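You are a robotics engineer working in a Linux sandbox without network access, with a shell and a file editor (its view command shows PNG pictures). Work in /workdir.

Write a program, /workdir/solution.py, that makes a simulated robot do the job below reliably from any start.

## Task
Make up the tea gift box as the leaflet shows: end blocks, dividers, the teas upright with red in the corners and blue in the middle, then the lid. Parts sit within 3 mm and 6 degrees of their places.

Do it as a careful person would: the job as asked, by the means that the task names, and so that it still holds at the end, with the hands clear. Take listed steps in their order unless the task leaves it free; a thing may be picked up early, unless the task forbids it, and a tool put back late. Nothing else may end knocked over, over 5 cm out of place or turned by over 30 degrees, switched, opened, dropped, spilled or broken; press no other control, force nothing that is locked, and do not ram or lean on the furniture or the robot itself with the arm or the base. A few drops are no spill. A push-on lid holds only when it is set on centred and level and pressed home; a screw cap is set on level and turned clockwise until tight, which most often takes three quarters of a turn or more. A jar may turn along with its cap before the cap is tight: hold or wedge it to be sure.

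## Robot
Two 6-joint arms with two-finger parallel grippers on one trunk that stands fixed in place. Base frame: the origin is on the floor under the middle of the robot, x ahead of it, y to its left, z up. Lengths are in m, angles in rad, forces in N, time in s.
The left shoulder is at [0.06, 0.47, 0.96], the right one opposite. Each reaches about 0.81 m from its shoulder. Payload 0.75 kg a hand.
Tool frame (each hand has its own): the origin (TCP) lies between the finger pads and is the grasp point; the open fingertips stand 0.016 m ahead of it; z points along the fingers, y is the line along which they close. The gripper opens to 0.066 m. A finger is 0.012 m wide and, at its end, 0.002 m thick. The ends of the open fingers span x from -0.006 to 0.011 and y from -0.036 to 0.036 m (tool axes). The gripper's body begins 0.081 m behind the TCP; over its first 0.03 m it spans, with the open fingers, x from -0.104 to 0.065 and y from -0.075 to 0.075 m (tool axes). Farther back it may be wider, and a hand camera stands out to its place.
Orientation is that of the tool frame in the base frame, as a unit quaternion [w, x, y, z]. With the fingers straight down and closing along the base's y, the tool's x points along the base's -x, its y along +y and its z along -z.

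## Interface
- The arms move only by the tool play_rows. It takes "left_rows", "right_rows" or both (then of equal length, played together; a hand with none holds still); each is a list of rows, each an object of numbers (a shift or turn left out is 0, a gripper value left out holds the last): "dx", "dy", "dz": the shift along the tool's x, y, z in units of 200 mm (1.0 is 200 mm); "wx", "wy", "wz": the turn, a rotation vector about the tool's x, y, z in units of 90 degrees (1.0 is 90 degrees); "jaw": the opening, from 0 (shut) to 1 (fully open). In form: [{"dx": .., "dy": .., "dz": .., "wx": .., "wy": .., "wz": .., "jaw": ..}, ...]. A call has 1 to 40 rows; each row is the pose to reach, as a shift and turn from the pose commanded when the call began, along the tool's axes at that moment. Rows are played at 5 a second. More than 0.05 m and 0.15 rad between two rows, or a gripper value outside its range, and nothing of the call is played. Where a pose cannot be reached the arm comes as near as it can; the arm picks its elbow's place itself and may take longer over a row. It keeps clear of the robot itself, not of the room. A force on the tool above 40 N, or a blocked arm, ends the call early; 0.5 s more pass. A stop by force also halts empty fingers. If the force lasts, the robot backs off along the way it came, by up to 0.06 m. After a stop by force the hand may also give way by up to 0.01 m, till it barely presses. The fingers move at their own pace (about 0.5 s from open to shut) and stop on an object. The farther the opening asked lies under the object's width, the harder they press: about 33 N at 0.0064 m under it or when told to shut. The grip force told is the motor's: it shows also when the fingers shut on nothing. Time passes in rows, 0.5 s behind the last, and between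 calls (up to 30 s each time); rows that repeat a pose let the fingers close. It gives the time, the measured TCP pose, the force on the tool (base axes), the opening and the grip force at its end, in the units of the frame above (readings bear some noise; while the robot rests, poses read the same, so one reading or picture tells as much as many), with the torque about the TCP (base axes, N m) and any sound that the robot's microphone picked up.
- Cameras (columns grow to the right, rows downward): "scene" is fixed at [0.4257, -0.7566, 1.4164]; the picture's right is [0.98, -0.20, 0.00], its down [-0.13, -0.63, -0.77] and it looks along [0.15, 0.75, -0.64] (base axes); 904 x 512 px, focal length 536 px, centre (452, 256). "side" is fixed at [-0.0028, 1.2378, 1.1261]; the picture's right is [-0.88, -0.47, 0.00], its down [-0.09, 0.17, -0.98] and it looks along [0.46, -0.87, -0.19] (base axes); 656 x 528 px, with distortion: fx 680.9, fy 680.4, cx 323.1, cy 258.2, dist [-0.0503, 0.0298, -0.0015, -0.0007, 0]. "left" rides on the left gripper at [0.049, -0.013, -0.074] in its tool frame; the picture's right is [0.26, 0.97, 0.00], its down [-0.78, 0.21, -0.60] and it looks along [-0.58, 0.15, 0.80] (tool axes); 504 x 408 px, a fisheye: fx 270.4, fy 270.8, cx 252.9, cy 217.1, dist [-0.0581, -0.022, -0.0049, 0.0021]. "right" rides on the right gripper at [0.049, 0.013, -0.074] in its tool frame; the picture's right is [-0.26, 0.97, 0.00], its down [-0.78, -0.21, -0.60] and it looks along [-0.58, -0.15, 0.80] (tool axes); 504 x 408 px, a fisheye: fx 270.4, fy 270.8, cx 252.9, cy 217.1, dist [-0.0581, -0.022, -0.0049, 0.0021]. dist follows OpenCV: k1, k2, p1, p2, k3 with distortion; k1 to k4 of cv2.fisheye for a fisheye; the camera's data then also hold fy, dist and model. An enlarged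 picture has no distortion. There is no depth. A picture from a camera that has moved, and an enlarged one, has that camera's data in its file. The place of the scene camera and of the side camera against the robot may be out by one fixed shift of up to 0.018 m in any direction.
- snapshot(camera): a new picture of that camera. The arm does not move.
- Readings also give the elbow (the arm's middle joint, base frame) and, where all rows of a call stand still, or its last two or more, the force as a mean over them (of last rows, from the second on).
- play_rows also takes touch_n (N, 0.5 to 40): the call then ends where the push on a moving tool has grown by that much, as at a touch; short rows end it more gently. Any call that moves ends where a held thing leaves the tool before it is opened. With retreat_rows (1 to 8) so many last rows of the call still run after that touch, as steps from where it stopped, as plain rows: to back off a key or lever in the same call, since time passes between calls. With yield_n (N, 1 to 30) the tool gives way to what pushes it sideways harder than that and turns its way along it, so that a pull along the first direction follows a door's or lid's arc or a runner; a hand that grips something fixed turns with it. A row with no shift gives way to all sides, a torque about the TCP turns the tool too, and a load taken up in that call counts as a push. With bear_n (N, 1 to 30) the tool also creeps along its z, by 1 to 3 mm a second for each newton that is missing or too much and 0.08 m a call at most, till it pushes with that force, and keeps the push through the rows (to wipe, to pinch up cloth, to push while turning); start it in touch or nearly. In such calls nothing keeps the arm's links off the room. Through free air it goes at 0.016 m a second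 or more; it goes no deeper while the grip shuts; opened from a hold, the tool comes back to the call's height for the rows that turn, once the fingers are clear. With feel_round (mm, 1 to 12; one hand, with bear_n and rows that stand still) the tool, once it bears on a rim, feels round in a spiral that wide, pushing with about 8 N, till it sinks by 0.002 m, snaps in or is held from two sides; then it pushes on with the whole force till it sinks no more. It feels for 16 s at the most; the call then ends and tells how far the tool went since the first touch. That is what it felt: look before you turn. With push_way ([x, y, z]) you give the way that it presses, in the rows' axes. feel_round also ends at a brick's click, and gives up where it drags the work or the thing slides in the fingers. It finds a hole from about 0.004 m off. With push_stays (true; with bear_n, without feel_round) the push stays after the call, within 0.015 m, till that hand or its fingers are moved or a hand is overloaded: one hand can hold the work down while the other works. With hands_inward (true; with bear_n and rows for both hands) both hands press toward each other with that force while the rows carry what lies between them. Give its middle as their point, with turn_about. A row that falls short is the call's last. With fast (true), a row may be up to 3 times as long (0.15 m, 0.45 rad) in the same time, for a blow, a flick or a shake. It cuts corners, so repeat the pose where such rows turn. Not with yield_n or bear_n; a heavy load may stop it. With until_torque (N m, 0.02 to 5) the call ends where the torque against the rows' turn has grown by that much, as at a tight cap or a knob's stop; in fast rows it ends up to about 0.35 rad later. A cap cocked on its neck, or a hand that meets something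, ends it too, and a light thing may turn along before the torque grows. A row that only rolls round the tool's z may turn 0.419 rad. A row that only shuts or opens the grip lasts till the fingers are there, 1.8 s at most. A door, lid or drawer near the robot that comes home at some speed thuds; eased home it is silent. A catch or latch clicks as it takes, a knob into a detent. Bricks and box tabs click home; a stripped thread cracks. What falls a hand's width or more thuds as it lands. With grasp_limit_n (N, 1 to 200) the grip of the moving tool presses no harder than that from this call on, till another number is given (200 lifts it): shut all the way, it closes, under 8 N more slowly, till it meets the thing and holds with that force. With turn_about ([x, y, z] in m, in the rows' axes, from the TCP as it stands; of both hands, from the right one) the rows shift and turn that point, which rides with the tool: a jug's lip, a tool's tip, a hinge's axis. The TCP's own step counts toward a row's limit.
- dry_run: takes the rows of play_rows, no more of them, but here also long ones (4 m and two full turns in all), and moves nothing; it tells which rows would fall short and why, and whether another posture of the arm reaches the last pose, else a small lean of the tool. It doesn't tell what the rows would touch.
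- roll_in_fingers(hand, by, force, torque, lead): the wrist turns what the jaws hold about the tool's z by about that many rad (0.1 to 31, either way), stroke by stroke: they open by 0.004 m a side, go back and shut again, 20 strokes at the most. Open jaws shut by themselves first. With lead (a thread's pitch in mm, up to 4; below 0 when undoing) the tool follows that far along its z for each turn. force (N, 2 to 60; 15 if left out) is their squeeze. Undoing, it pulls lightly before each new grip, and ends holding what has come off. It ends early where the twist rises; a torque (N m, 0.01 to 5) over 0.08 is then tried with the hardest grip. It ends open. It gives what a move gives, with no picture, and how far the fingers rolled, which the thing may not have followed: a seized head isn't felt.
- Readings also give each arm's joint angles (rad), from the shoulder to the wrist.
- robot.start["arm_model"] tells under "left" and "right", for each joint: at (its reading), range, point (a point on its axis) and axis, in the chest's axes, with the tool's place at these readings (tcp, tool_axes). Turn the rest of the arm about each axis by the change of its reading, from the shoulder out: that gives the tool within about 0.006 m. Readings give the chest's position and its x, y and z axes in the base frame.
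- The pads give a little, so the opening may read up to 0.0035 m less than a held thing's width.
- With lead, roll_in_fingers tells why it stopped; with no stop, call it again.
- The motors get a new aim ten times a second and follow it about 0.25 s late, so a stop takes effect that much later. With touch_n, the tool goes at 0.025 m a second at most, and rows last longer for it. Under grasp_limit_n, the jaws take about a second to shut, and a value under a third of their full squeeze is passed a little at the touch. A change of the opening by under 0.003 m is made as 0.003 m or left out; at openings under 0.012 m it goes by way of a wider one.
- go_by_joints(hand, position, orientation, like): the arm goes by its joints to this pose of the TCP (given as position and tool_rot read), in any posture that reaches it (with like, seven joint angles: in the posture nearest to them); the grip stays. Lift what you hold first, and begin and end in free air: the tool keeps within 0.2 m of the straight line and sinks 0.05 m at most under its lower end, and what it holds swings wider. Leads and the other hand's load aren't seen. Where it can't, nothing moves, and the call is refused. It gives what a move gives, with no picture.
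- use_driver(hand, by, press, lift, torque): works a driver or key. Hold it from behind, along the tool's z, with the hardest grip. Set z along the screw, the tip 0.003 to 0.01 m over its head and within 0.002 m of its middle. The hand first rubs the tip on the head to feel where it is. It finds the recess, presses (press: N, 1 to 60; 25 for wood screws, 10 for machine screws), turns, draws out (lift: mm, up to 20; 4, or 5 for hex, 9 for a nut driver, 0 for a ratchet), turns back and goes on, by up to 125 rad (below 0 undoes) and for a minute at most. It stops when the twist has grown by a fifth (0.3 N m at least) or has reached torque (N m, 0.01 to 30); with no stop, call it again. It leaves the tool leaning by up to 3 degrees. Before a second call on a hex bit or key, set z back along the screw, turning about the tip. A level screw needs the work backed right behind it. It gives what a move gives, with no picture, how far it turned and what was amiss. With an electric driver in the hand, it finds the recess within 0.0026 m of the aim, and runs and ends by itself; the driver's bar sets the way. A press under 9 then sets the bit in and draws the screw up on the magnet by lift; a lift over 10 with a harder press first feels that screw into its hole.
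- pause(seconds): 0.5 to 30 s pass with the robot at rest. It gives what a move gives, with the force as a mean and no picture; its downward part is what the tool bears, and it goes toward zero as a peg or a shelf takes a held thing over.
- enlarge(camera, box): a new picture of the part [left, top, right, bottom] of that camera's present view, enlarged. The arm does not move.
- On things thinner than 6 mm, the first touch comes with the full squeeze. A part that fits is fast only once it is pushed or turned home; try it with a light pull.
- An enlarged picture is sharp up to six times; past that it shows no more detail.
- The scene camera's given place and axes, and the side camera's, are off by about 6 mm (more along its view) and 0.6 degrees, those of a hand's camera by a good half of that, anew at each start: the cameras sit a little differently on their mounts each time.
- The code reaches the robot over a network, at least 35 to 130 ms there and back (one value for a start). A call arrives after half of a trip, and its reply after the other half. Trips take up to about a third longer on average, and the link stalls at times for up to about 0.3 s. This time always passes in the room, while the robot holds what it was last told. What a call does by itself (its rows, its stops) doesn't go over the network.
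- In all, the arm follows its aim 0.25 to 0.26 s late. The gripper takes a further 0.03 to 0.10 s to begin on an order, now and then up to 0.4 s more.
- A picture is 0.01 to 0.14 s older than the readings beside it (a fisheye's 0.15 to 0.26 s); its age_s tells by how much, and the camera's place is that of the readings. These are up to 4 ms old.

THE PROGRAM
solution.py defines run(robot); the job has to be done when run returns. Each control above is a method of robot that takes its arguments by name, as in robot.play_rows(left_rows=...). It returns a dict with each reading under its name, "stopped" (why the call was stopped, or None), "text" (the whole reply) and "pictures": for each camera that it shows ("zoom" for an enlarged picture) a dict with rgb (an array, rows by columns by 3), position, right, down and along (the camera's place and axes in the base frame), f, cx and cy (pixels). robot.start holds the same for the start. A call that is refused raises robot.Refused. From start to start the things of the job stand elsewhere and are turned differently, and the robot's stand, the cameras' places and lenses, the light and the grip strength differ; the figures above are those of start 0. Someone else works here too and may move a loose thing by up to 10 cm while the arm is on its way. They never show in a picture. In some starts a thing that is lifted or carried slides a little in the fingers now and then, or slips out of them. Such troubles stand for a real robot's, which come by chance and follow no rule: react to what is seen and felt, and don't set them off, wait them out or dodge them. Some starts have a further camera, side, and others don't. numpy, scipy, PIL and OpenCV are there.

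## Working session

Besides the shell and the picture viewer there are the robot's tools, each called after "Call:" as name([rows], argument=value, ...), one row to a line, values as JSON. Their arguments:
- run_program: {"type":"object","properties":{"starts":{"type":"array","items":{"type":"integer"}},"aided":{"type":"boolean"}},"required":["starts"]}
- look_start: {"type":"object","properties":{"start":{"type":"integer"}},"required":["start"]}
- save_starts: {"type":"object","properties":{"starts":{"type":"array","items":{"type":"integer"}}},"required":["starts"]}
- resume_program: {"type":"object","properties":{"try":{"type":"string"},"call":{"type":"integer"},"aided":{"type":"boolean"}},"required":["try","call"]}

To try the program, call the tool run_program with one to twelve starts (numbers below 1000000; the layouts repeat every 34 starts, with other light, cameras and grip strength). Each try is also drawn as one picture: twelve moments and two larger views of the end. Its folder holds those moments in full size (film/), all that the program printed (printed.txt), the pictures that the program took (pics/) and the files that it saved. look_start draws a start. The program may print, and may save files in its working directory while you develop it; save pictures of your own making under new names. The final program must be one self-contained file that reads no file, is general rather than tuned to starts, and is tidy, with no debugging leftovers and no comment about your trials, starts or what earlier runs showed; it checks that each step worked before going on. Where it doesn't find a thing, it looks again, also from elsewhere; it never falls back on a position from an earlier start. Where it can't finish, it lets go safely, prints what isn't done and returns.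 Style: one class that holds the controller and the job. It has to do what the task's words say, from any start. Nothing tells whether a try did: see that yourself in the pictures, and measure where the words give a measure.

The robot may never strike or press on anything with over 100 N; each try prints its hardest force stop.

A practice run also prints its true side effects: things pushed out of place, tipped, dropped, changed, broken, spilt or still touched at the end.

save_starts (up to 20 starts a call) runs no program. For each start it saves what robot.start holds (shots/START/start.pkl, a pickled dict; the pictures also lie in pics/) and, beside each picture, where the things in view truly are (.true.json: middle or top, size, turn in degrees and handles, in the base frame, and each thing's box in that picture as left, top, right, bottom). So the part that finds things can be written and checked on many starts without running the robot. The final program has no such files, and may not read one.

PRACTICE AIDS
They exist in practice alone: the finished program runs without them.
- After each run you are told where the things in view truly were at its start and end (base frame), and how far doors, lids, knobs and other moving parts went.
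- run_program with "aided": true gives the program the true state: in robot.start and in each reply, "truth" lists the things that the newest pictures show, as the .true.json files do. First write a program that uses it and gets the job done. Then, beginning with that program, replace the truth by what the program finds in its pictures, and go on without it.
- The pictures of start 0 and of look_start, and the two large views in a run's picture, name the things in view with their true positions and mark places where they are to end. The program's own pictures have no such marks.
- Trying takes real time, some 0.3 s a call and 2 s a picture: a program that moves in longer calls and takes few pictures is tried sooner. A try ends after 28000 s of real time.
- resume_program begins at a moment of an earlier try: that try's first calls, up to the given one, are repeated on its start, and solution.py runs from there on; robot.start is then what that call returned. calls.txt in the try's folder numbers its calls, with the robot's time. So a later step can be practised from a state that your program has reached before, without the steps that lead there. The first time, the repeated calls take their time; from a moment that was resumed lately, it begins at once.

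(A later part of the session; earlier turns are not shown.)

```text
                                        ~~~~~~~~~~^^^^^^^^^^^^^^^^^^^^^^^
  File "solution.py", line 1980, in check
    f = s.fits[-1]
        ~~~~~~^^^^
IndexError: list index out of range

start 75: the program ran to its end; ended at 704 s after 631 calls; force stops 0; side effects: none; picture: runs/029_start75/film.png
truly, at the start (base frame, m): tea gift box middle [0.429, -0.055, 0.76], turned -98.0 degrees; grooved end block middle [0.574, -0.189, 0.768], turned -83.0 degrees; grooved end block middle [0.463, -0.274, 0.768], turned -103.0 degrees; long divider middle [0.306, 0.206, 0.768], turned -98.0 degrees; cross divider middle [0.337, 0.202, 0.768], turned -98.0 degrees; long divider middle [0.369, 0.197, 0.768], turned -98.0 degrees; cross divider middle [0.401, 0.193, 0.768], turned -98.0 degrees; little tea carton middle [0.323, -0.397, 0.766], turned 7.0 degrees; tea tube middle [0.47, -0.344, 0.766], turned -61.0 degrees; little tea carton middle [0.627, -0.385, 0.766], turned -24.0 degrees; tea tube middle [0.511, -0.495, 0.766], turned 42.0 degrees; little tea carton middle [0.633, -0.482, 0.766], turned 149.0 degrees; tea tube middle [0.609, -0.102, 0.766], turned 57.0 degrees; little tea carton middle [0.411, -0.465, 0.766], turned 8.0 degrees; tea tube middle [0.303, -0.485, 0.766], turned 121.0 degrees; little tea carton middle [0.319, -0.253, 0.766], turned -93.0 degrees
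truly, at the end (base frame, m): tea gift box middle [0.398, -0.084, 0.76], turned 172.0 degrees; grooved end block middle [0.474, -0.095, 0.772], turned -8.0 degrees; grooved end block middle [0.321, -0.074, 0.772], turned 172.0 degrees; long divider middle [0.395, -0.108, 0.762], turned 172.0 degrees; cross divider middle [0.421, -0.088, 0.762], turned -97.0 degrees; long divider middle [0.4, -0.061, 0.762], turned 172.0 degrees; cross divider middle [0.374, -0.081, 0.762], turned -96.0 degrees; little tea carton middle [0.323, -0.397, 0.766], turned 7.0 degrees; tea tube middle [0.392, -0.131, 0.77], turned -30.0 degrees; little tea carton middle [0.627, -0.385, 0.766], turned -24.0 degrees; tea tube middle [0.352, -0.079, 0.77], turned 64.0 degrees; little tea carton middle [0.397, -0.083, 0.77], turned 173.0 degrees; tea tube middle [0.404, -0.037, 0.77], turned 87.0 degrees; little tea carton middle [0.411, -0.465, 0.766], turned 8.0 degrees; tea tube middle [0.444, -0.091, 0.77], turned 150.0 degrees; little tea carton middle [0.319, -0.253, 0.766], turned -93.0 degrees
Traceback (most recent call last):
  File "solution.py", line 2120, in run
    job.do_job()
    ~~~~~~~~~~^^
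  File "solution.py", line 1892, in do_job
    self.step()
    ~~~~~~~~~^^
  File "solution.py", line 2103, in step
    super().step()
    ~~~~~~~~~~~~^^
  File "solution.py", line 1871, in step
    self.carry_out(self.next_move(places))
    ~~~~~~~~~~~~~~^^^^^^^^^^^^^^^^^^^^^^^^
  File "solution.py", line 2027, in carry_out
    super().carry_out(m)
    ~~~~~~~~~~~~~~~~~^^^
  File "solution.py", line 1798, in carry_out
    self.deliver()
    ~~~~~~~~~~~~^^
  File "solution.py", line 2032, in deliver
    super().deliver()
    ~~~~~~~~~~~~~~~^^
  File "solution.py", line 1811, in deliver
    self.insert(arm, thing, move.place, move.target)
    ~~~~~~~~~~~^^^^^^^^^^^^^^^^^^^^^^^^^^^^^^^^^^^^^
  File "solution.py", line 1745, in insert
    self.confirm(arm, index, target)
    ~~~~~~~~~~~~^^^^^^^^^^^^^^^^^^^^
  File "solution.py", line 1751, in confirm
    seen = thing in self.view_box(arm, 0.5 * tries)
                    ~~~~~~~~~~~~~^^^^^^^^^^^^^^^^^^
  File "solution.py", line 2045, in view_box
    r = super().view_box(arm, *a)
  File "solution.py", line 1780, in view_box
    return self.look(arm, self.box, *[thing for thing in self.filled if thing], extra=0)
           ~~~~~~~~~^^^^^^^^^^^^^^^^^^^^^^^^^^^^^^^^^^^^^^^^^^^^^^^^^^^^^^^^^^^^^^^^^^^^
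  File "solution.py", line 1034, in look
    seen = [thing for thing in order if self.check(self.eye, view, thing)]
                                        ~~~~~~~~~~^^^^^^^^^^^^^^^^^^^^^^^
  File "solution.py", line 1980, in check
    f = s.fits[-1]
        ~~~~~~^^^^
IndexError: list index out of range

start 76: the program ran to its end; ended at 709 s after 659 calls; force stops 0; side effects: none; picture: runs/029_start76/film.png
truly, at the start (base frame, m): tea gift box middle [0.583, 0.002, 0.76], turned 105.0 degrees; grooved end block middle [0.407, -0.023, 0.768], turned -160.0 degrees; grooved end block middle [0.609, -0.168, 0.768], turned 94.0 degrees; long divider middle [0.325, 0.177, 0.768], turned -70.0 degrees; cross divider middle [0.355, 0.188, 0.768], turned -70.0 degrees; long divider middle [0.385, 0.199, 0.768], turned -70.0 degrees; cross divider middle [0.415, 0.21, 0.768], turned -70.0 degrees; little tea carton middle [0.558, -0.229, 0.766], turned 173.0 degrees; tea tube middle [0.329, 0.03, 0.766], turned 123.0 degrees; little tea carton middle [0.588, -0.476, 0.766], turned -68.0 degrees; tea tube middle [0.494, -0.494, 0.766], turned 155.0 degrees; little tea carton middle [0.426, -0.149, 0.766], turned 174.0 degrees; tea tube middle [0.352, -0.338, 0.766], turned 123.0 degrees; little tea carton middle [0.349, -0.186, 0.766], turned -161.0 degrees; tea tube middle [0.498, -0.298, 0.766], turned 112.0 degrees; little tea carton middle [0.312, -0.111, 0.766], turned -4.0 degrees
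truly, at the end (base frame, m): tea gift box middle [0.462, -0.007, 0.76], turned 50.0 degrees; grooved end block middle [0.412, -0.066, 0.772], turned -130.0 degrees; grooved end block middle [0.511, 0.052, 0.772], turned 50.0 degrees; long divider middle [0.444, 0.008, 0.762], turned -130.0 degrees; cross divider middle [0.447, -0.025, 0.762], turned -40.0 degrees; long divider middle [0.48, -0.022, 0.762], turned 50.0 degrees; cross divider middle [0.477, 0.011, 0.762], turned -40.0 degrees; little tea carton middle [0.558, -0.229, 0.766], turned 173.0 degrees; tea tube middle [0.427, 0.023, 0.77], turned 136.0 degrees; little tea carton middle [0.588, -0.476, 0.766], turned -68.0 degrees; tea tube middle [0.432, -0.042, 0.77], turned -162.0 degrees; little tea carton middle [0.462, -0.006, 0.77], turned 140.0 degrees; tea tube middle [0.491, 0.029, 0.77], turned 47.0 degrees; little tea carton middle [0.349, -0.186, 0.766], turned -161.0 degrees; tea tube middle [0.498, -0.038, 0.77], turned 147.0 degrees; little tea carton middle [0.312, -0.111, 0.766], turned -4.0 degrees
Traceback (most recent call last):
  File "solution.py", line 2120, in run
    job.do_job()
    ~~~~~~~~~~^^
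  File "solution.py", line 1892, in do_job
    self.step()
    ~~~~~~~~~^^
  File "solution.py", line 2103, in step
    super().step()
    ~~~~~~~~~~~~^^
  File "solution.py", line 1871, in step
    self.carry_out(self.next_move(places))
    ~~~~~~~~~~~~~~^^^^^^^^^^^^^^^^^^^^^^^^
  File "solution.py", line 2027, in carry_out
    super().carry_out(m)
    ~~~~~~~~~~~~~~~~~^^^
  File "solution.py", line 1798, in carry_out
    self.deliver()
    ~~~~~~~~~~~~^^
  File "solution.py", line 2032, in deliver
    super().deliver()
    ~~~~~~~~~~~~~~~^^
  File "solution.py", line 1811, in deliver
    self.insert(arm, thing, move.place, move.target)
    ~~~~~~~~~~~^^^^^^^^^^^^^^^^^^^^^^^^^^^^^^^^^^^^^
  File "solution.py", line 1745, in insert
    self.confirm(arm, index, target)
    ~~~~~~~~~~~~^^^^^^^^^^^^^^^^^^^^
  File "solution.py", line 1751, in confirm
    seen = thing in self.view_box(arm, 0.5 * tries)
                    ~~~~~~~~~~~~~^^^^^^^^^^^^^^^^^^
  File "solution.py", line 2045, in view_box
    r = super().view_box(arm, *a)
  File "solution.py", line 1780, in view_box
    return self.look(arm, self.box, *[thing for thing in self.filled if thing], extra=0)
           ~~~~~~~~~^^^^^^^^^^^^^^^^^^^^^^^^^^^^^^^^^^^^^^^^^^^^^^^^^^^^^^^^^^^^^^^^^^^^
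  File "solution.py", line 1034, in look
    seen = [thing for thing in order if self.check(self.eye, view, thing)]
                                        ~~~~~~~~~~^^^^^^^^^^^^^^^^^^^^^^^
  File "solution.py", line 1980, in check
    f = s.fits[-1]
        ~~~~~~^^^^
IndexError: list index out of range

start 77: the program ran to its end; ended at 788 s after 694 calls; force stops 0; side effects: none; picture: runs/029_start77/film.png
truly, at the start (base frame, m): tea gift box middle [0.501, 0.015, 0.76], turned -167.0 degrees; grooved end block middle [0.411, 0.147, 0.768], turned -83.0 degrees; grooved end block middle [0.392, -0.201, 0.768], turned 104.0 degrees; long divider middle [0.333, 0.303, 0.768], turned -78.0 degrees; cross divider middle [0.364, 0.31, 0.768], turned -78.0 degrees; long divider middle [0.396, 0.317, 0.768], turned -78.0 degrees; cross divider middle [0.427, 0.323, 0.768], turned -78.0 degrees; little tea carton middle [0.327, -0.362, 0.766], turned -72.0 degrees; tea tube middle [0.31, 0.0, 0.766], turned 108.0 degrees; little tea carton middle [0.482, -0.343, 0.766], turned -101.0 degrees; tea tube middle [0.629, -0.335, 0.766], turned -149.0 degrees; little tea carton middle [0.631, -0.257, 0.766], turned -46.0 degrees; tea tube middle [0.37, -0.454, 0.766], turned 78.0 degrees; little tea carton middle [0.535, -0.141, 0.766], turned -74.0 degrees; tea tube middle [0.508, -0.244, 0.766], turned -139.0 degrees; little tea carton middle [0.42, -0.383, 0.766], turned -3.0 degrees
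truly, at the end (base frame, m): tea gift box middle [0.383, -0.076, 0.76], turned -85.0 degrees; grooved end block middle [0.376, 0.001, 0.772], turned 95.0 degrees; grooved end block middle [0.389, -0.152, 0.772], turned -85.0 degrees; long divider middle [0.359, -0.078, 0.762], turned -85.0 degrees; cross divider middle [0.381, -0.052, 0.762], turned 5.0 degrees; long divider middle [0.406, -0.073, 0.762], turned -85.0 degrees; cross divider middle [0.385, -0.099, 0.762], turned 5.0 degrees; little tea carton middle [0.327, -0.362, 0.766], turned -72.0 degrees; tea tube middle [0.387, -0.123, 0.77], turned 71.0 degrees; little tea carton middle [0.482, -0.343, 0.766], turned -101.0 degrees; tea tube middle [0.378, -0.03, 0.77], turned -92.0 degrees; little tea carton middle [0.383, -0.076, 0.77], turned -85.0 degrees; tea tube middle [0.337, -0.081, 0.77], turned 132.0 degrees; little tea carton middle [0.535, -0.141, 0.766], turned -74.0 degrees; tea tube middle [0.43, -0.072, 0.77], turned -104.0 degrees; little tea carton middle [0.42, -0.383, 0.766], turned -3.0 degrees
Setback: the box is not seen where it should be
Setback: the box is not seen where it should be
Traceback (most recent call last):
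  File "solution.py", line 2120, in run
    job.do_job()
    ~~~~~~~~~~^^
  File "solution.py", line 1892, in do_job
    self.step()
    ~~~~~~~~~^^
  File "solution.py", line 2103, in step
    super().step()
    ~~~~~~~~~~~~^^
  File "solution.py", line 1871, in step
    self.carry_out(self.next_move(places))
    ~~~~~~~~~~~~~~^^^^^^^^^^^^^^^^^^^^^^^^
  File "solution.py", line 2027, in carry_out
    super().carry_out(m)
    ~~~~~~~~~~~~~~~~~^^^
  File "solution.py", line 1798, in carry_out
    self.deliver()
    ~~~~~~~~~~~~^^
  File "solution.py", line 2032, in deliver
    super().deliver()
    ~~~~~~~~~~~~~~~^^
  File "solution.py", line 1811, in deliver
    self.insert(arm, thing, move.place, move.target)
    ~~~~~~~~~~~^^^^^^^^^^^^^^^^^^^^^^^^^^^^^^^^^^^^^
  File "solution.py", line 1745, in insert
    self.confirm(arm, index, target)
    ~~~~~~~~~~~~^^^^^^^^^^^^^^^^^^^^
  File "solution.py", line 1751, in confirm
    seen = thing in self.view_box(arm, 0.5 * tries)
                    ~~~~~~~~~~~~~^^^^^^^^^^^^^^^^^^
  File "solution.py", line 2045, in view_box
    r = super().view_box(arm, *a)
  File "solution.py", line 1780, in view_box
    return self.look(arm, self.box, *[thing for thing in self.filled if thing], extra=0)
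           ~~~~~~~~~^^^^^^^^^^^^^^^^^^^^^^^^^^^^^^^^^^^^^^^^^^^^^^^^^^^^^^^^^^^^^^^^^^^^
  File "solution.py", line 1034, in look
    seen = [thing for thing in order if self.check(self.eye, view, thing)]
                                        ~~~~~~~~~~^^^^^^^^^^^^^^^^^^^^^^^
  File "solution.py", line 1980, in check
    f = s.fits[-1]
        ~~~~~~^^^^
IndexError: list index out of range

start 78: the program ran to its end; ended at 781 s after 716 calls; force stops 0; side effects: none; picture: runs/029_start78/film.png
truly, at the start (base frame, m): tea gift box middle [0.587, 0.028, 0.76], turned 83.0 degrees; grooved end block middle [0.459, 0.008, 0.768], turned 179.0 degrees; grooved end block middle [0.548, -0.254, 0.768], turned 25.0 degrees; long divider middle [0.383, 0.307, 0.768], turned -65.0 degrees; cross divider middle [0.412, 0.32, 0.768], turned -65.0 degrees; long divider middle [0.441, 0.334, 0.768], turned -65.0 degrees; cross divider middle [0.47, 0.347, 0.768], turned -65.0 degrees; little tea carton middle [0.373, -0.461, 0.766], turned 153.0 degrees; tea tube middle [0.387, 0.114, 0.766], turned 69.0 degrees; little tea carton middle [0.39, 0.014, 0.766], turned 71.0 degrees; tea tube middle [0.466, -0.158, 0.766], turned 128.0 degrees; little tea carton middle [0.483, -0.489, 0.766], turned -67.0 degrees; tea tube middle [0.347, -0.097, 0.766], turned -8.0 degrees; little tea carton middle [0.688, -0.401, 0.766], turned 88.0 degrees; tea tube middle [0.568, -0.404, 0.766], turned 20.0 degrees; little tea carton middle [0.388, -0.216, 0.766], turned -1.0 degrees
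truly, at the end (base frame, m): tea gift box middle [0.436, 0.016, 0.76], turned -56.0 degrees; grooved end block middle [0.48, -0.048, 0.772], turned -56.0 degrees; grooved end block middle [0.392, 0.08, 0.772], turned 124.0 degrees; long divider middle [0.456, 0.029, 0.762], turned 124.0 degrees; cross divider middle [0.423, 0.035, 0.762], turned 35.0 degrees; long divider middle [0.417, 0.002, 0.762], turned 125.0 degrees; cross divider middle [0.45, -0.004, 0.762], turned 35.0 degrees; little tea carton middle [0.373, -0.461, 0.766], turned 153.0 degrees; tea tube middle [0.41, 0.053, 0.77], turned 65.0 degrees; little tea carton middle [0.475, -0.234, 0.766], turned 11.0 degrees; tea tube middle [0.463, -0.023, 0.77], turned -174.0 degrees; little tea carton middle [0.436, 0.014, 0.77], turned -55.0 degrees; tea tube middle [0.476, 0.044, 0.77], turned 10.0 degrees; little tea carton middle [0.688, -0.401, 0.766], turned 88.0 degrees; tea tube middle [0.398, -0.011, 0.77], turned 55.0 degrees; little tea carton middle [0.388, -0.216, 0.766], turned -1.0 degrees
Setback: the red has moved
Traceback (most recent call last):
  File "solution.py", line 2120, in run
    job.do_job()
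    ~~~~~~~~~~^^
  File "solution.py", line 1892, in do_job
    self.step()
    ~~~~~~~~~^^
  File "solution.py", line 2103, in step
    super().step()
    ~~~~~~~~~~~~^^
  File "solution.py", line 1871, in step
    self.carry_out(self.next_move(places))
    ~~~~~~~~~~~~~~^^^^^^^^^^^^^^^^^^^^^^^^
  File "solution.py", line 2027, in carry_out
    super().carry_out(m)
    ~~~~~~~~~~~~~~~~~^^^
  File "solution.py", line 1798, in carry_out
    self.deliver()
    ~~~~~~~~~~~~^^
  File "solution.py", line 2032, in deliver
    super().deliver()
    ~~~~~~~~~~~~~~~^^
  File "solution.py", line 1811, in deliver
    self.insert(arm, thing, move.place, move.target)
    ~~~~~~~~~~~^^^^^^^^^^^^^^^^^^^^^^^^^^^^^^^^^^^^^
  File "solution.py", line 1745, in insert
    self.confirm(arm, index, target)
    ~~~~~~~~~~~~^^^^^^^^^^^^^^^^^^^^
  File "solution.py", line 1751, in confirm
    seen = thing in self.view_box(arm, 0.5 * tries)
                    ~~~~~~~~~~~~~^^^^^^^^^^^^^^^^^^
  File "solution.py", line 2045, in view_box
    r = super().view_box(arm, *a)
  File "solution.py", line 1780, in view_box
    return self.look(arm, self.box, *[thing for thing in self.filled if thing], extra=0)
           ~~~~~~~~~^^^^^^^^^^^^^^^^^^^^^^^^^^^^^^^^^^^^^^^^^^^^^^^^^^^^^^^^^^^^^^^^^^^^
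  File "solution.py", line 1034, in look
    seen = [thing for thing in order if self.check(self.eye, view, thing)]
                                        ~~~~~~~~~~^^^^^^^^^^^^^^^^^^^^^^^
  File "solution.py", line 1980, in check
    f = s.fits[-1]
        ~~~~~~^^^^
IndexError: list index out of range

start 79: the program ran to its end; ended at 829 s after 724 calls; force stops 0; side effects: none; picture: runs/029_start79/film.png
truly, at the start (base frame, m): tea gift box middle [0.436, 0.106, 0.76], turned -178.0 degrees; grooved end block middle [0.533, -0.207, 0.768], turned 142.0 degrees; grooved end block middle [0.616, -0.156, 0.768], turned -5.0 degrees; long divider middle [0.311, 0.32, 0.768], turned -76.0 degrees; cross divider middle [0.342, 0.328, 0.768], turned -76.0 degrees; long divider middle [0.373, 0.336, 0.768], turned -76.0 degrees; cross divider middle [0.404, 0.343, 0.768], turned -76.0 degrees; little tea carton middle [0.452, -0.383, 0.766], turned -104.0 degrees; tea tube middle [0.47, -0.302, 0.766], turned 89.0 degrees; little tea carton middle [0.341, -0.007, 0.766], turned -3.0 degrees; tea tube middle [0.494, -0.452, 0.766], turned -53.0 degrees; little tea carton middle [0.348, -0.301, 0.766], turned 45.0 degrees; tea tube middle [0.373, -0.187, 0.766], turned 128.0 degrees; little tea carton middle [0.47, -0.04, 0.766], turned -147.0 degrees; tea tube middle [0.638, 0.07, 0.766], turned -80.0 degrees; little tea carton middle [0.283, -0.191, 0.766], turned 43.0 degrees
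truly, at the end (base frame, m): tea gift box middle [0.392, -0.043, 0.76], turned -149.0 degrees; grooved end block middle [0.325, -0.082, 0.772], turned -149.0 degrees; grooved end block middle [0.458, -0.003, 0.772], turned 31.0 degrees; long divider middle [0.379, -0.023, 0.762], turned 31.0 degrees; cross divider middle [0.371, -0.055, 0.762], turned -59.0 degrees; long divider middle [0.403, -0.063, 0.762], turned 31.0 degrees; cross divider middle [0.411, -0.03, 0.762], turned -59.0 degrees; little tea carton middle [0.452, -0.383, 0.766], turned -104.0 degrees; tea tube middle [0.352, -0.067, 0.77], turned 119.0 degrees; little tea carton middle [0.449, -0.19, 0.766], turned -53.0 degrees; tea tube middle [0.416, -0.083, 0.77], turned -6.0 degrees; little tea carton middle [0.39, -0.043, 0.77], turned 31.0 degrees; tea tube middle [0.368, -0.003, 0.77], turned 133.0 degrees; little tea carton middle [0.409, -0.256, 0.766], turned -135.0 degrees; tea tube middle [0.432, -0.019, 0.77], turned -58.0 degrees; little tea carton middle [0.283, -0.191, 0.766], turned 43.0 degrees
Traceback (most recent call last):
  File "solution.py", line 2120, in run
    job.do_job()
    ~~~~~~~~~~^^
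  File "solution.py", line 1892, in do_job
    self.step()
    ~~~~~~~~~^^
  File "solution.py", line 2103, in step
    super().step()
    ~~~~~~~~~~~~^^
  File "solution.py", line 1871, in step
    self.carry_out(self.next_move(places))
    ~~~~~~~~~~~~~~^^^^^^^^^^^^^^^^^^^^^^^^
  File "solution.py", line 2027, in carry_out
    super().carry_out(m)
    ~~~~~~~~~~~~~~~~~^^^
  File "solution.py", line 1798, in carry_out
    self.deliver()
    ~~~~~~~~~~~~^^
  File "solution.py", line 2032, in deliver
    super().deliver()
    ~~~~~~~~~~~~~~~^^
  File "solution.py", line 1811, in deliver
    self.insert(arm, thing, move.place, move.target)
    ~~~~~~~~~~~^^^^^^^^^^^^^^^^^^^^^^^^^^^^^^^^^^^^^
  File "solution.py", line 1745, in insert
    self.confirm(arm, index, target)
    ~~~~~~~~~~~~^^^^^^^^^^^^^^^^^^^^
  File "solution.py", line 1751, in confirm
    seen = thing in self.view_box(arm, 0.5 * tries)
                    ~~~~~~~~~~~~~^^^^^^^^^^^^^^^^^^
  File "solution.py", line 2045, in view_box
    r = super().view_box(arm, *a)
  File "solution.py", line 1780, in view_box
    return self.look(arm, self.box, *[thing for thing in self.filled if thing], extra=0)
           ~~~~~~~~~^^^^^^^^^^^^^^^^^^^^^^^^^^^^^^^^^^^^^^^^^^^^^^^^^^^^^^^^^^^^^^^^^^^^
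  File "solution.py", line 1034, in look
    seen = [thing for thing in order if self.check(self.eye, view, thing)]
                                        ~~~~~~~~~~^^^^^^^^^^^^^^^^^^^^^^^
  File "solution.py", line 1980, in check
    f = s.fits[-1]
        ~~~~~~^^^^
IndexError: list index out of range

start 80: the program ran to its end; ended at 230 s after 150 calls; force stops 0; side effects: none; picture: runs/029_start80/film.png
truly, at the start (base frame, m): tea gift box middle [0.597, -0.019, 0.76], turned 18.0 degrees; grooved end block middle [0.434, 0.036, 0.768], turned -160.0 degrees; grooved end block middle [0.645, -0.183, 0.768], turned -55.0 degrees; long divider middle [0.348, 0.306, 0.768], turned -91.0 degrees; cross divider middle [0.38, 0.306, 0.768], turned -91.0 degrees; long divider middle [0.412, 0.306, 0.768], turned -91.0 degrees; cross divider middle [0.444, 0.305, 0.768], turned -91.0 degrees; little tea carton middle [0.568, -0.491, 0.766], turned 174.0 degrees; tea tube middle [0.361, 0.068, 0.766], turned -25.0 degrees; little tea carton middle [0.41, -0.076, 0.766], turned 72.0 degrees; tea tube middle [0.458, -0.225, 0.766], turned -97.0 degrees; little tea carton middle [0.383, -0.493, 0.766], turned -8.0 degrees; tea tube middle [0.667, -0.308, 0.766], turned -58.0 degrees; little tea carton middle [0.537, -0.245, 0.766], turned -113.0 degrees; tea tube middle [0.381, -0.277, 0.766], turned 13.0 degrees; little tea carton middle [0.479, -0.366, 0.766], turned 13.0 degrees
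truly, at the end (base frame, m): tea gift box middle [0.604, -0.046, 0.76], turned -45.0 degrees; grooved end block middle [0.549, 0.008, 0.772], turned 136.0 degrees; grooved end block middle [0.659, -0.1, 0.772], turned -44.0 degrees; long divider middle [0.348, 0.306, 0.768], turned -91.0 degrees; cross divider middle [0.38, 0.306, 0.768], turned -91.0 degrees; long divider middle [0.412, 0.306, 0.768], turned -91.0 degrees; cross divider middle [0.444, 0.305, 0.768], turned -91.0 degrees; little tea carton middle [0.568, -0.491, 0.766], turned 174.0 degrees; tea tube middle [0.361, 0.068, 0.766], turned -25.0 degrees; little tea carton middle [0.41, -0.076, 0.766], turned 72.0 degrees; tea tube middle [0.458, -0.225, 0.766], turned -97.0 degrees; little tea carton middle [0.383, -0.493, 0.766], turned -8.0 degrees; tea tube middle [0.667, -0.308, 0.766], turned -58.0 degrees; little tea carton middle [0.537, -0.245, 0.766], turned -113.0 degrees; tea tube middle [0.381, -0.277, 0.766], turned 13.0 degrees; little tea carton middle [0.479, -0.366, 0.766], turned 13.0 degrees
Setback: no way is found to move the long
Setback: no way is found to move the long
Setback: no way is found to move the long
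Setback: no way is found to move the long
Setback: no way is found to move the long
Setback: no way is found to move the long
Setback: no way is found to move the long
Setback: no way is found to move the long
Setback: no way is found to move the long
Not done, still to be put in: long, long, cross, cross, yellow, yellow, yellow, yellow, blue, red, red, red, red, lid

start 81: the program ran to its end; ended at 784 s after 705 calls; force stops 0; side effects: none; picture: runs/029_start81/film.png
truly, at the start (base frame, m): tea gift box middle [0.45, 0.135, 0.76], turned 166.0 degrees; grooved end block middle [0.521, -0.015, 0.768], turned -117.0 degrees; grooved end block middle [0.518, -0.326, 0.768], turned 25.0 degrees; long divider middle [0.326, 0.43, 0.768], turned -82.0 degrees; cross divider middle [0.357, 0.434, 0.768], turned -82.0 degrees; long divider middle [0.389, 0.439, 0.768], turned -82.0 degrees; cross divider middle [0.421, 0.443, 0.768], turned -82.0 degrees; little tea carton middle [0.421, -0.333, 0.766], turned -179.0 degrees; tea tube middle [0.397, -0.09, 0.766], turned -116.0 degrees; little tea carton middle [0.645, -0.232, 0.766], turned 131.0 degrees; tea tube middle [0.486, -0.163, 0.766], turned -25.0 degrees; little tea carton middle [0.659, -0.352, 0.766], turned -132.0 degrees; tea tube middle [0.428, -0.233, 0.766], turned 24.0 degrees; little tea carton middle [0.597, -0.143, 0.766], turned -12.0 degrees; tea tube middle [0.353, 0.003, 0.766], turned -89.0 degrees; little tea carton middle [0.311, -0.222, 0.766], turned -46.0 degrees
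truly, at the end (base frame, m): tea gift box middle [0.385, 0.042, 0.76], turned 88.0 degrees; grooved end block middle [0.383, -0.035, 0.772], turned -92.0 degrees; grooved end block middle [0.389, 0.119, 0.772], turned 88.0 degrees; long divider middle [0.362, 0.044, 0.762], turned -92.0 degrees; cross divider middle [0.387, 0.066, 0.762], turned -2.0 degrees; long divider middle [0.409, 0.042, 0.762], turned -92.0 degrees; cross divider middle [0.385, 0.019, 0.762], turned -2.0 degrees; little tea carton middle [0.421, -0.333, 0.766], turned -179.0 degrees; tea tube middle [0.382, -0.005, 0.77], turned -89.0 degrees; little tea carton middle [0.645, -0.232, 0.766], turned 131.0 degrees; tea tube middle [0.337, 0.043, 0.77], turned 18.0 degrees; little tea carton middle [0.386, 0.044, 0.77], turned -92.0 degrees; tea tube middle [0.432, 0.039, 0.77], turned 29.0 degrees; little tea carton middle [0.597, -0.143, 0.766], turned -12.0 degrees; tea tube middle [0.387, 0.089, 0.77], turned 14.0 degrees; little tea carton middle [0.311, -0.222, 0.766], turned -46.0 degrees
Traceback (most recent call last):
  File "solution.py", line 2120, in run
    job.do_job()
    ~~~~~~~~~~^^
  File "solution.py", line 1892, in do_job
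    self.step()
    ~~~~~~~~~^^
  File "solution.py", line 2103, in step
    super().step()
    ~~~~~~~~~~~~^^
  File "solution.py", line 1871, in step
    self.carry_out(self.next_move(places))
    ~~~~~~~~~~~~~~^^^^^^^^^^^^^^^^^^^^^^^^
  File "solution.py", line 2027, in carry_out
    super().carry_out(m)
    ~~~~~~~~~~~~~~~~~^^^
  File "solution.py", line 1798, in carry_out
    self.deliver()
    ~~~~~~~~~~~~^^
  File "solution.py", line 2032, in deliver
    super().deliver()
    ~~~~~~~~~~~~~~~^^
  File "solution.py", line 1811, in deliver
    self.insert(arm, thing, move.place, move.target)
    ~~~~~~~~~~~^^^^^^^^^^^^^^^^^^^^^^^^^^^^^^^^^^^^^
  File "solution.py", line 1745, in insert
    self.confirm(arm, index, target)
    ~~~~~~~~~~~~^^^^^^^^^^^^^^^^^^^^
  File "solution.py", line 1751, in confirm
    seen = thing in self.view_box(arm, 0.5 * tries)
                    ~~~~~~~~~~~~~^^^^^^^^^^^^^^^^^^
  File "solution.py", line 2045, in view_box
    r = super().view_box(arm, *a)
  File "solution.py", line 1780, in view_box
    return self.look(arm, self.box, *[thing for thing in self.filled if thing], extra=0)
           ~~~~~~~~~^^^^^^^^^^^^^^^^^^^^^^^^^^^^^^^^^^^^^^^^^^^^^^^^^^^^^^^^^^^^^^^^^^^^
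  File "solution.py", line 1034, in look
    seen = [thing for thing in order if self.check(self.eye, view, thing)]
                                        ~~~~~~~~~~^^^^^^^^^^^^^^^^^^^^^^^
  File "solution.py", line 1980, in check
    f = s.fits[-1]
        ~~~~~~^^^^
IndexError: list index out of range

start 82: the program ran to its end; ended at 790 s after 714 calls; force stops 0; side effects: none; picture: runs/029_start82/film.png
truly, at the start (base frame, m): tea gift box middle [0.555, 0.089, 0.76], turned -180.0 degrees; grooved end block middle [0.609, -0.116, 0.768], turned -68.0 degrees; grooved end block middle [0.487, -0.344, 0.768], turned 112.0 degrees; long divider middle [0.294, 0.33, 0.768], turned -83.0 degrees; cross divider middle [0.326, 0.334, 0.768], turned -83.0 degrees; long divider middle [0.358, 0.337, 0.768], turned -83.0 degrees; cross divider middle [0.39, 0.341, 0.768], turned -83.0 degrees; little tea carton middle [0.468, -0.426, 0.766], turned 119.0 degrees; tea tube middle [0.642, -0.426, 0.766], turned -135.0 degrees; little tea carton middle [0.537, -0.199, 0.766], turned 17.0 degrees; tea tube middle [0.312, -0.262, 0.766], turned 133.0 degrees; little tea carton middle [0.606, -0.283, 0.766], turned 83.0 degrees; tea tube middle [0.459, -0.167, 0.766], turned 24.0 degrees; little tea carton middle [0.345, 0.064, 0.766], turned -73.0 degrees; tea tube middle [0.421, -0.235, 0.766], turned 17.0 degrees; little tea carton middle [0.427, -0.028, 0.766], turned 167.0 degrees
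truly, at the end (base frame, m): tea gift box middle [0.357, -0.017, 0.76], turned 80.0 degrees; grooved end block middle [0.344, -0.093, 0.772], turned -100.0 degrees; grooved end block middle [0.372, 0.058, 0.772], turned 80.0 degrees; long divider middle [0.381, -0.023, 0.762], turned -101.0 degrees; cross divider middle [0.353, -0.042, 0.762], turned 170.0 degrees; long divider middle [0.334, -0.014, 0.762], turned -101.0 degrees; cross divider middle [0.362, 0.005, 0.762], turned 170.0 degrees; little tea carton middle [0.468, -0.426, 0.766], turned 119.0 degrees; tea tube middle [0.365, 0.029, 0.77], turned -77.0 degrees; little tea carton middle [0.537, -0.199, 0.766], turned 17.0 degrees; tea tube middle [0.349, -0.064, 0.77], turned 168.0 degrees; little tea carton middle [0.357, -0.02, 0.77], turned 169.0 degrees; tea tube middle [0.311, -0.009, 0.77], turned 44.0 degrees; little tea carton middle [0.309, 0.152, 0.766], turned -44.0 degrees; tea tube middle [0.404, -0.026, 0.77], turned 45.0 degrees; little tea carton middle [0.353, -0.179, 0.766], turned 138.0 degrees
Setback: the red has moved
Traceback (most recent call last):
  File "solution.py", line 2120, in run
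    job.do_job()
    ~~~~~~~~~~^^
  File "solution.py", line 1892, in do_job
    self.step()
    ~~~~~~~~~^^
  File "solution.py", line 2103, in step
    super().step()
    ~~~~~~~~~~~~^^
  File "solution.py", line 1871, in step
    self.carry_out(self.next_move(places))
    ~~~~~~~~~~~~~~^^^^^^^^^^^^^^^^^^^^^^^^
  File "solution.py", line 2027, in carry_out
    super().carry_out(m)
    ~~~~~~~~~~~~~~~~~^^^
  File "solution.py", line 1798, in carry_out
    self.deliver()
    ~~~~~~~~~~~~^^
  File "solution.py", line 2032, in deliver
    super().deliver()
    ~~~~~~~~~~~~~~~^^
  File "solution.py", line 1811, in deliver
    self.insert(arm, thing, move.place, move.target)
    ~~~~~~~~~~~^^^^^^^^^^^^^^^^^^^^^^^^^^^^^^^^^^^^^
  File "solution.py", line 1745, in insert
    self.confirm(arm, index, target)
    ~~~~~~~~~~~~^^^^^^^^^^^^^^^^^^^^
  File "solution.py", line 1751, in confirm
    seen = thing in self.view_box(arm, 0.5 * tries)
                    ~~~~~~~~~~~~~^^^^^^^^^^^^^^^^^^
  File "solution.py", line 2045, in view_box
    r = super().view_box(arm, *a)
  File "solution.py", line 1780, in view_box
    return self.look(arm, self.box, *[thing for thing in self.filled if thing], extra=0)
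           ~~~~~~~~~^^^^^^^^^^^^^^^^^^^^^^^^^^^^^^^^^^^^^^^^^^^^^^^^^^^^^^^^^^^^^^^^^^^^
  File "solution.py", line 1034, in look
    seen = [thing for thing in order if self.check(self.eye, view, thing)]
                                        ~~~~~~~~~~^^^^^^^^^^^^^^^^^^^^^^^
  File "solution.py", line 1980, in check
    f = s.fits[-1]
        ~~~~~~^^^^
IndexError: list index out of range

start 83: the program ran to its end; ended at 795 s after 721 calls; force stops 0; side effects: none; picture: runs/029_start83/film.png
truly, at the start (base frame, m): tea gift box middle [0.552, -0.014, 0.76], turned -169.0 degrees; grooved end block middle [0.571, -0.16, 0.768], turned -93.0 degrees; grooved end block middle [0.559, -0.231, 0.768], turned -77.0 degrees; long divider middle [0.362, 0.284, 0.768], turned -86.0 degrees; cross divider middle [0.394, 0.286, 0.768], turned -86.0 degrees; long divider middle [0.425, 0.288, 0.768], turned -86.0 degrees; cross divider middle [0.457, 0.29, 0.768], turned -86.0 degrees; little tea carton middle [0.586, -0.393, 0.766], turned 149.0 degrees; tea tube middle [0.399, -0.011, 0.766], turned -112.0 degrees; little tea carton middle [0.458, -0.162, 0.766], turned -147.0 degrees; tea tube middle [0.463, -0.338, 0.766], turned -111.0 degrees; little tea carton middle [0.359, -0.414, 0.766], turned -77.0 degrees; tea tube middle [0.541, -0.323, 0.766], turned -20.0 degrees; little tea carton middle [0.526, -0.468, 0.766], turned -129.0 degrees; tea tube middle [0.364, -0.315, 0.766], turned 14.0 degrees; little tea carton middle [0.377, -0.128, 0.766], turned -3.0 degrees
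truly, at the end (base frame, m): tea gift box middle [0.449, -0.033, 0.76], turned 166.0 degrees; grooved end block middle [0.374, -0.015, 0.772], turned 166.0 degrees; grooved end block middle [0.524, -0.052, 0.772], turned -14.0 degrees; long divider middle [0.444, -0.056, 0.762], turned 166.0 degrees; cross divider middle [0.472, -0.039, 0.762], turned -103.0 degrees; long divider middle [0.455, -0.01, 0.762], turned 166.0 degrees; cross divider middle [0.427, -0.028, 0.762], turned -104.0 degrees; little tea carton middle [0.586, -0.393, 0.766], turned 149.0 degrees; tea tube middle [0.404, -0.023, 0.77], turned -156.0 degrees; little tea carton middle [0.458, -0.162, 0.766], turned -147.0 degrees; tea tube middle [0.438, -0.08, 0.77], turned -94.0 degrees; little tea carton middle [0.45, -0.034, 0.77], turned -103.0 degrees; tea tube middle [0.461, 0.012, 0.77], turned 12.0 degrees; little tea carton middle [0.526, -0.468, 0.766], turned -129.0 degrees; tea tube middle [0.493, -0.045, 0.77], turned 8.0 degrees; little tea carton middle [0.377, -0.128, 0.766], turned -3.0 degrees
Traceback (most recent call last):
  File "solution.py", line 2120, in run
    job.do_job()
    ~~~~~~~~~~^^
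  File "solution.py", line 1892, in do_job
    self.step()
    ~~~~~~~~~^^
  File "solution.py", line 2103, in step
    super().step()
    ~~~~~~~~~~~~^^
  File "solution.py", line 1871, in step
    self.carry_out(self.next_move(places))
    ~~~~~~~~~~~~~~^^^^^^^^^^^^^^^^^^^^^^^^
  File "solution.py", line 2027, in carry_out
    super().carry_out(m)
    ~~~~~~~~~~~~~~~~~^^^
  File "solution.py", line 1798, in carry_out
    self.deliver()
    ~~~~~~~~~~~~^^
  File "solution.py", line 2032, in deliver
    super().deliver()
    ~~~~~~~~~~~~~~~^^
  File "solution.py", line 1811, in deliver
    self.insert(arm, thing, move.place, move.target)
    ~~~~~~~~~~~^^^^^^^^^^^^^^^^^^^^^^^^^^^^^^^^^^^^^
  File "solution.py", line 1745, in insert
    self.confirm(arm, index, target)
    ~~~~~~~~~~~~^^^^^^^^^^^^^^^^^^^^
  File "solution.py", line 1751, in confirm
    seen = thing in self.view_box(arm, 0.5 * tries)
                    ~~~~~~~~~~~~~^^^^^^^^^^^^^^^^^^
  File "solution.py", line 2045, in view_box
    r = super().view_box(arm, *a)
  File "solution.py", line 1780, in view_box
    return self.look(arm, self.box, *[thing for thing in self.filled if thing], extra=0)
           ~~~~~~~~~^^^^^^^^^^^^^^^^^^^^^^^^^^^^^^^^^^^^^^^^^^^^^^^^^^^^^^^^^^^^^^^^^^^^
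  File "solution.py", line 1034, in look
    seen = [thing for thing in order if self.check(self.eye, view, thing)]
                                        ~~~~~~~~~~^^^^^^^^^^^^^^^^^^^^^^^
  File "solution.py", line 1980, in check
    f = s.fits[-1]
        ~~~~~~^^^^
IndexError: list index out of range
```

```bash
cd /workdir; cat tail.py tail_dev.py; cat ov.sh lg.sh
```

```text
# ================================================================ DEV
import pickle, time, os, traceback, copy
cv2.setNumThreads(1)
np.set_printoptions(precision=2, suppress=True, linewidth=200)
U6 = np.array([MM] * 3 + [DEG] * 3)


class Spy:
    def __init__(s, robot):
        s.robot, s.start, s.Refused, s.log, s.n, s.tag = robot, robot.start, robot.Refused, [], 0, ''

    def __getattr__(s, name):
        def call(**k):
            s.n += 1
            r = getattr(s.robot, name)(**k)
            s.last = r
            e = {a: b for a, b in r.items() if a != 'pictures'}
            e.update(name=name, n=s.n, tag=s.tag, args={a: b for a, b in k.items() if not a.endswith('_rows')})
            s.log.append(e)
            if r.get('stopped'):
                print(f'#{s.n} t=0 STOPPED', r['stopped'], file=open('log.txt', 'a'))
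            return r
        return call


def state_of(job):
    return {k: v for k, v in vars(job).items() if k not in ('robot', 'reply')} | {
        'reply': {a: b for a, b in job.reply.items() if a != 'pictures'}}


def dump(job, name, **more):
    os.makedirs('st', exist_ok=True)
    if 'picture' in more:
        more['picture'] = dict(more['picture'], rgb=None, jpg=cv2.imencode('.jpg', more['picture']['rgb'], [cv2.IMWRITE_JPEG_QUALITY, 97, cv2.IMWRITE_JPEG_SAMPLING_FACTOR, cv2.IMWRITE_JPEG_SAMPLING_FACTOR_444])[1])
    pickle.dump(dict(state=state_of(job), n=job.robot.n, **more), open(f'st/{name}.pkl', 'wb'))


CFG = @CFG@


class Dev(TeaBoxJob):
    def say(s, *a):
        print(f"#{s.robot.n} t={s.reply['time']:.0f}", *a, file=open('log.txt', 'a'))

    def photograph(s, arm):
        p = super().photograph(arm)
        s.truth = s.robot.log[-1].get('truth')
        dump(s, f'look{s.robot.n:04d}', picture=p, arm=arm.name)
        return p

    def overview(s, point, radius):
        v = super().overview(point, radius)
        dump(s, f'look{s.robot.n:04d}', picture=s.robot.last['pictures']['zoom'], arm='scene')
        s.robot.notes = ['E:']
        return v

    def check(s, arm, view, thing):
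        s.fits = []
        r = super().check(arm, view, thing)
        f = s.fits[-1]
        if f or r is not None:
          s.robot.notes.append(f"{thing.kind[:3]}{ {True: '', False: '!NO', None: '?'}[r]}" + (f"({f.support:.2f},{f.cover:.1f},{f.share:.0f}){'*' * (len(s.fits) - 1)}" if f else ''))
        s.fits = []
        return r

    def fit_thing(s, *a, **k):
        f = super().fit_thing(*a, **k)
        getattr(s, 'fits', []).append(f)
        return f

    def follow(s, arm, *a, **k):
        if s.robot.notes:
            s.say('   eye', ' '.join(s.robot.notes), s.held_text(arm))
        s.robot.notes = []
        r = super().follow(arm, *a, **k)
        s.say('   look', arm.name[0], ' '.join(s.robot.notes), s.held_text(arm))
        s.robot.notes = []
        return r

    def held_text(s, arm):
        for t in s.things:
            if t.parent is arm.hand:
                seat = getattr(s, 'seat', None)
                base = s.where(s.box) @ s.seat_of(t.kind, seat) if seat is not None else np.eye(4)
                return f'| in hand {untwist(inv(s.grasp @ PINCH) @ inv(t.pose) @ PINCH) / U6}' + (f' seat {untwist(inv(base) @ s.where(t)) / U6}' if seat is not None else '')
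        return ''

    def play(s, arm, path, learn=0.35, opening=None):
        free = learn
        q0, lag = arm.q.copy(), arm.lag.copy()
        try:
            super().play(arm, path, learn, opening)
        finally:
            s.robot.moves.append(dict(n=s.robot.n, arm=arm.name, q0=q0, path=path, q=arm.q.copy(), cmd=arm_joints(arm.command), lag=lag, free=free))
            off = arm_pose(arm.q)[0] @ PINCH
            off = (off[:3, 3] - (arm_pose(path[-1])[0] @ PINCH)[:3, 3]) / MM
            s.say('   move', arm.name[0], len(path), f'L{learn}', 'miss', off, 'F', s.reply[arm.name + '_ft_force'], s.reply.get('sound') or '')

    def set_jaws(s, arm, opening, **k):
        super().set_jaws(arm, opening, **k)
        s.say('   jaws', arm.name[0], f'{opening * 1e3:.0f} -> {arm.opening * 1e3:.1f}', s.reply[arm.name + '_grip_force'])

    def carry_out(s, m):
        if m.cost < 1e3:
            s.say('MOVE', m.thing.kind, m.arm.name, 'place', m.place, f'cost {m.cost:.1f} tilt {math.acos(-m.grasp[2, 2]) / DEG:.0f}', s.where(m.thing)[:2, 3])
            s.grasp, s.seat = m.grasp, m.target if m.place is not None else None
        super().carry_out(m)

    def deliver(s):
        m = s.move
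        if m.tries: s.say('NOTE again', m.tries)
        super().deliver()
        s.say('DONE', m.thing.kind, untwist(inv(m.target) @ m.thing.pose) / U6)

    def recover(s):
        import sys
        s.say('SETBACK', sys.exc_info()[1])
        super().recover()

    def survey(s, arm, aims):
        s.say('SURVEY' if s.bench is None else 'NOTE survey', arm.name, len(aims), [t.kind for t in s.things if t.lost] if s.bench is not None else '')
        super().survey(arm, aims)

    def view_box(s, arm, *a):
        r = super().view_box(arm, *a)
        s.say('VIEW', ' | '.join(f'{t.kind[:3]} {np.round(untwist(inv(turned_like(PLACES[i][1], t.pose, t.form.repeats)) @ t.pose) / U6, 1)}' for i, t in enumerate(s.filled) if t))
        if s.truth:
            tr = s.truth['things'] if isinstance(s.truth, dict) else s.truth
            box = [t for t in tr if t['name'] == 'tea gift box']
            if box:
                B = flat(*box[0]['centre'][:2], box[0]['yaw'] * DEG, .74)
                B = turned_like(B, s.box.pose, 2)
                out = []
                for t in tr:
                    p = apply(inv(B), t['centre']) / MM
                    if np.abs(p[:2]).max() < 90 and t is not box[0]:
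                        out.append(f"{t['name'][:6]} {np.round(p, 1)} y{wrap(t['yaw'] - yaw_of(B) / DEG, 90):.0f} t{t['tilt']}")
                s.say('TRUE', ' | '.join(out))
        return r

    def true_up(s, *a):
        s.say('NOTE true up')
        super().true_up(*a)

    def pass_gate(s, arm, thing, gate, *a):
        n = s.robot.n
        r = super().pass_gate(arm, thing, gate, *a)
        s.say('GATE', thing.kind, f'{gate.level * 1e3:.0f}', 'ok' if r else 'BLOCKED', f'calls {s.robot.n - n}')
        return r

    def sink(s, arm, thing, seat, height):
        r = super().sink(arm, thing, seat, height)
        s.say('SINK', thing.kind, f'{height * 1e3:.0f}', 'ok' if r else 'BLOCKED')
        return r

    def trim(s, arm, thing, target, height):
        n, a = s.robot.n, (s.in_box(thing) - target)[:2, 3] / MM
        super().trim(arm, thing, target, height)
        s.say('TRIM', thing.kind, s.robot.n - n, a, (s.in_box(thing) - target)[:3, 3] / MM)

    def fit_lid(s, *a):
        r = super().fit_lid(*a)
        s.say('GATE lid', 'ok' if r else 'BLOCKED')
        return r

    def snug(s, index):
        s.say('SNUG', index)
        super().snug(index)

    def drag(s, site):
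        s.say('DRAG', s.box.pose[:2, 3], yaw_of(s.box.pose) / DEG, '->', site[:2, 3], yaw_of(site) / DEG)
        super().drag(site)
        s.say('DRAGGED', untwist(inv(site) @ s.box.pose) / U6)

    def side_evidence(s, arm, view, thing):
        e = super().side_evidence(arm, view, thing)
        s.say('SIDE', thing.kind, thing.pose[:2, 3], f'{yaw_of(thing.pose) / DEG:.0f} evidence {e:.1f}')
        return e

    def step(s):
        dump(s, f'step{s.robot.n:04d}')
        s.say('STEP', sum(t is not None for t in s.filled))
        super().step()


def run(robot):
    spy = Spy(robot)
    spy.moves, spy.notes = [], []
    if CFG.get('resume'):
        d = pickle.load(open('/workdir/runs/' + CFG['resume'], 'rb'))
        job = Dev.__new__(Dev)
        vars(job).update(d['state'])
        job.robot, spy.n = spy, d['n']
        job.robot.start = robot.start
        for t in job.things:
            t.form = FULL_RACK if t.kind == 'rack' and len(t.form.solids) > 1 else SHAPES[t.kind]
    else:
        job = Dev(spy)
    try:
        job.do_job()
    except Exception:
        traceback.print_exc(file=__import__('sys').stdout)
    finally:
        dump(job, 'end')
        pickle.dump(dict(log=spy.log, moves=spy.moves), open('log.pkl', 'wb'))
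#!/bin/bash
# ov.sh RUNNO : one line per move, only what went wrong in full
for d in $(ls -d runs/$1_start* | sort -t t -k3 -n); do echo "== ${d#runs/} $(tail -1 $d/log.txt | cut -d' ' -f1,2) $(grep -c DONE $d/log.txt) done $(tail -1 $d/printed.txt | cut -c1-60)"
grep "MOVE\|GATE\|SETB\|SINK\|SNUG\|DRAG \|STOPPED\|NOTE" $d/log.txt | sed -E 's/ +/ /g; s/ t=[0-9]+//; s/ calls [0-9]+//; s/GATE [a-z]+/G/; s/SINK [a-z]+/S/; s/ cost.*tilt ([0-9]+).*/ t\1/; s/DRAG .*/DRAG/; s/MOVE ([a-z]{3})[a-z]* ([lr])[a-z]* place /M \1 \2/; s/BLOCKED/X/; s/STOPPED.*/STOP/; s/SETBACK (the )?/!/; s/ where it should be//; s/stopped in row.*left the tool.*/SLIP/' | awk '/ M |DRAG|SNUG/{if(s!="")fl(); s=$0; bad=0; next} {if($NF!="ok")bad=1; $1=""; s=s " |" $0} function fl(){ if(bad){printf "\n  %s\n", s} else {split(s,a," "); printf " %s", (a[2]=="M"? (a[4]~/None/?"stage-":"") a[3] : a[2])} } END{fl(); print ""}' | grep -v '^$' | cut -c1-260
done
#!/bin/bash
# lg.sh RUN from to [m]: compact log between two call numbers
awk -v a=$2 -v b=$3 '{n=substr($1,2)+0} n>=a && n<=b' runs/$1/log.txt | ( [ "$4" = m ] && cat || grep -v " move " ) | sed -E 's/ t=[0-9]+ +/ /; s/\([0-9.]+,[0-9.]+,[0-9]+\)//g; s/ +/ /g; s/\[ /[/g; s/([0-9]\.[0-9])[0-9]/\1/g; s/in hand/H/; s/seat/S/' | cut -c1-${W:-200}
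```

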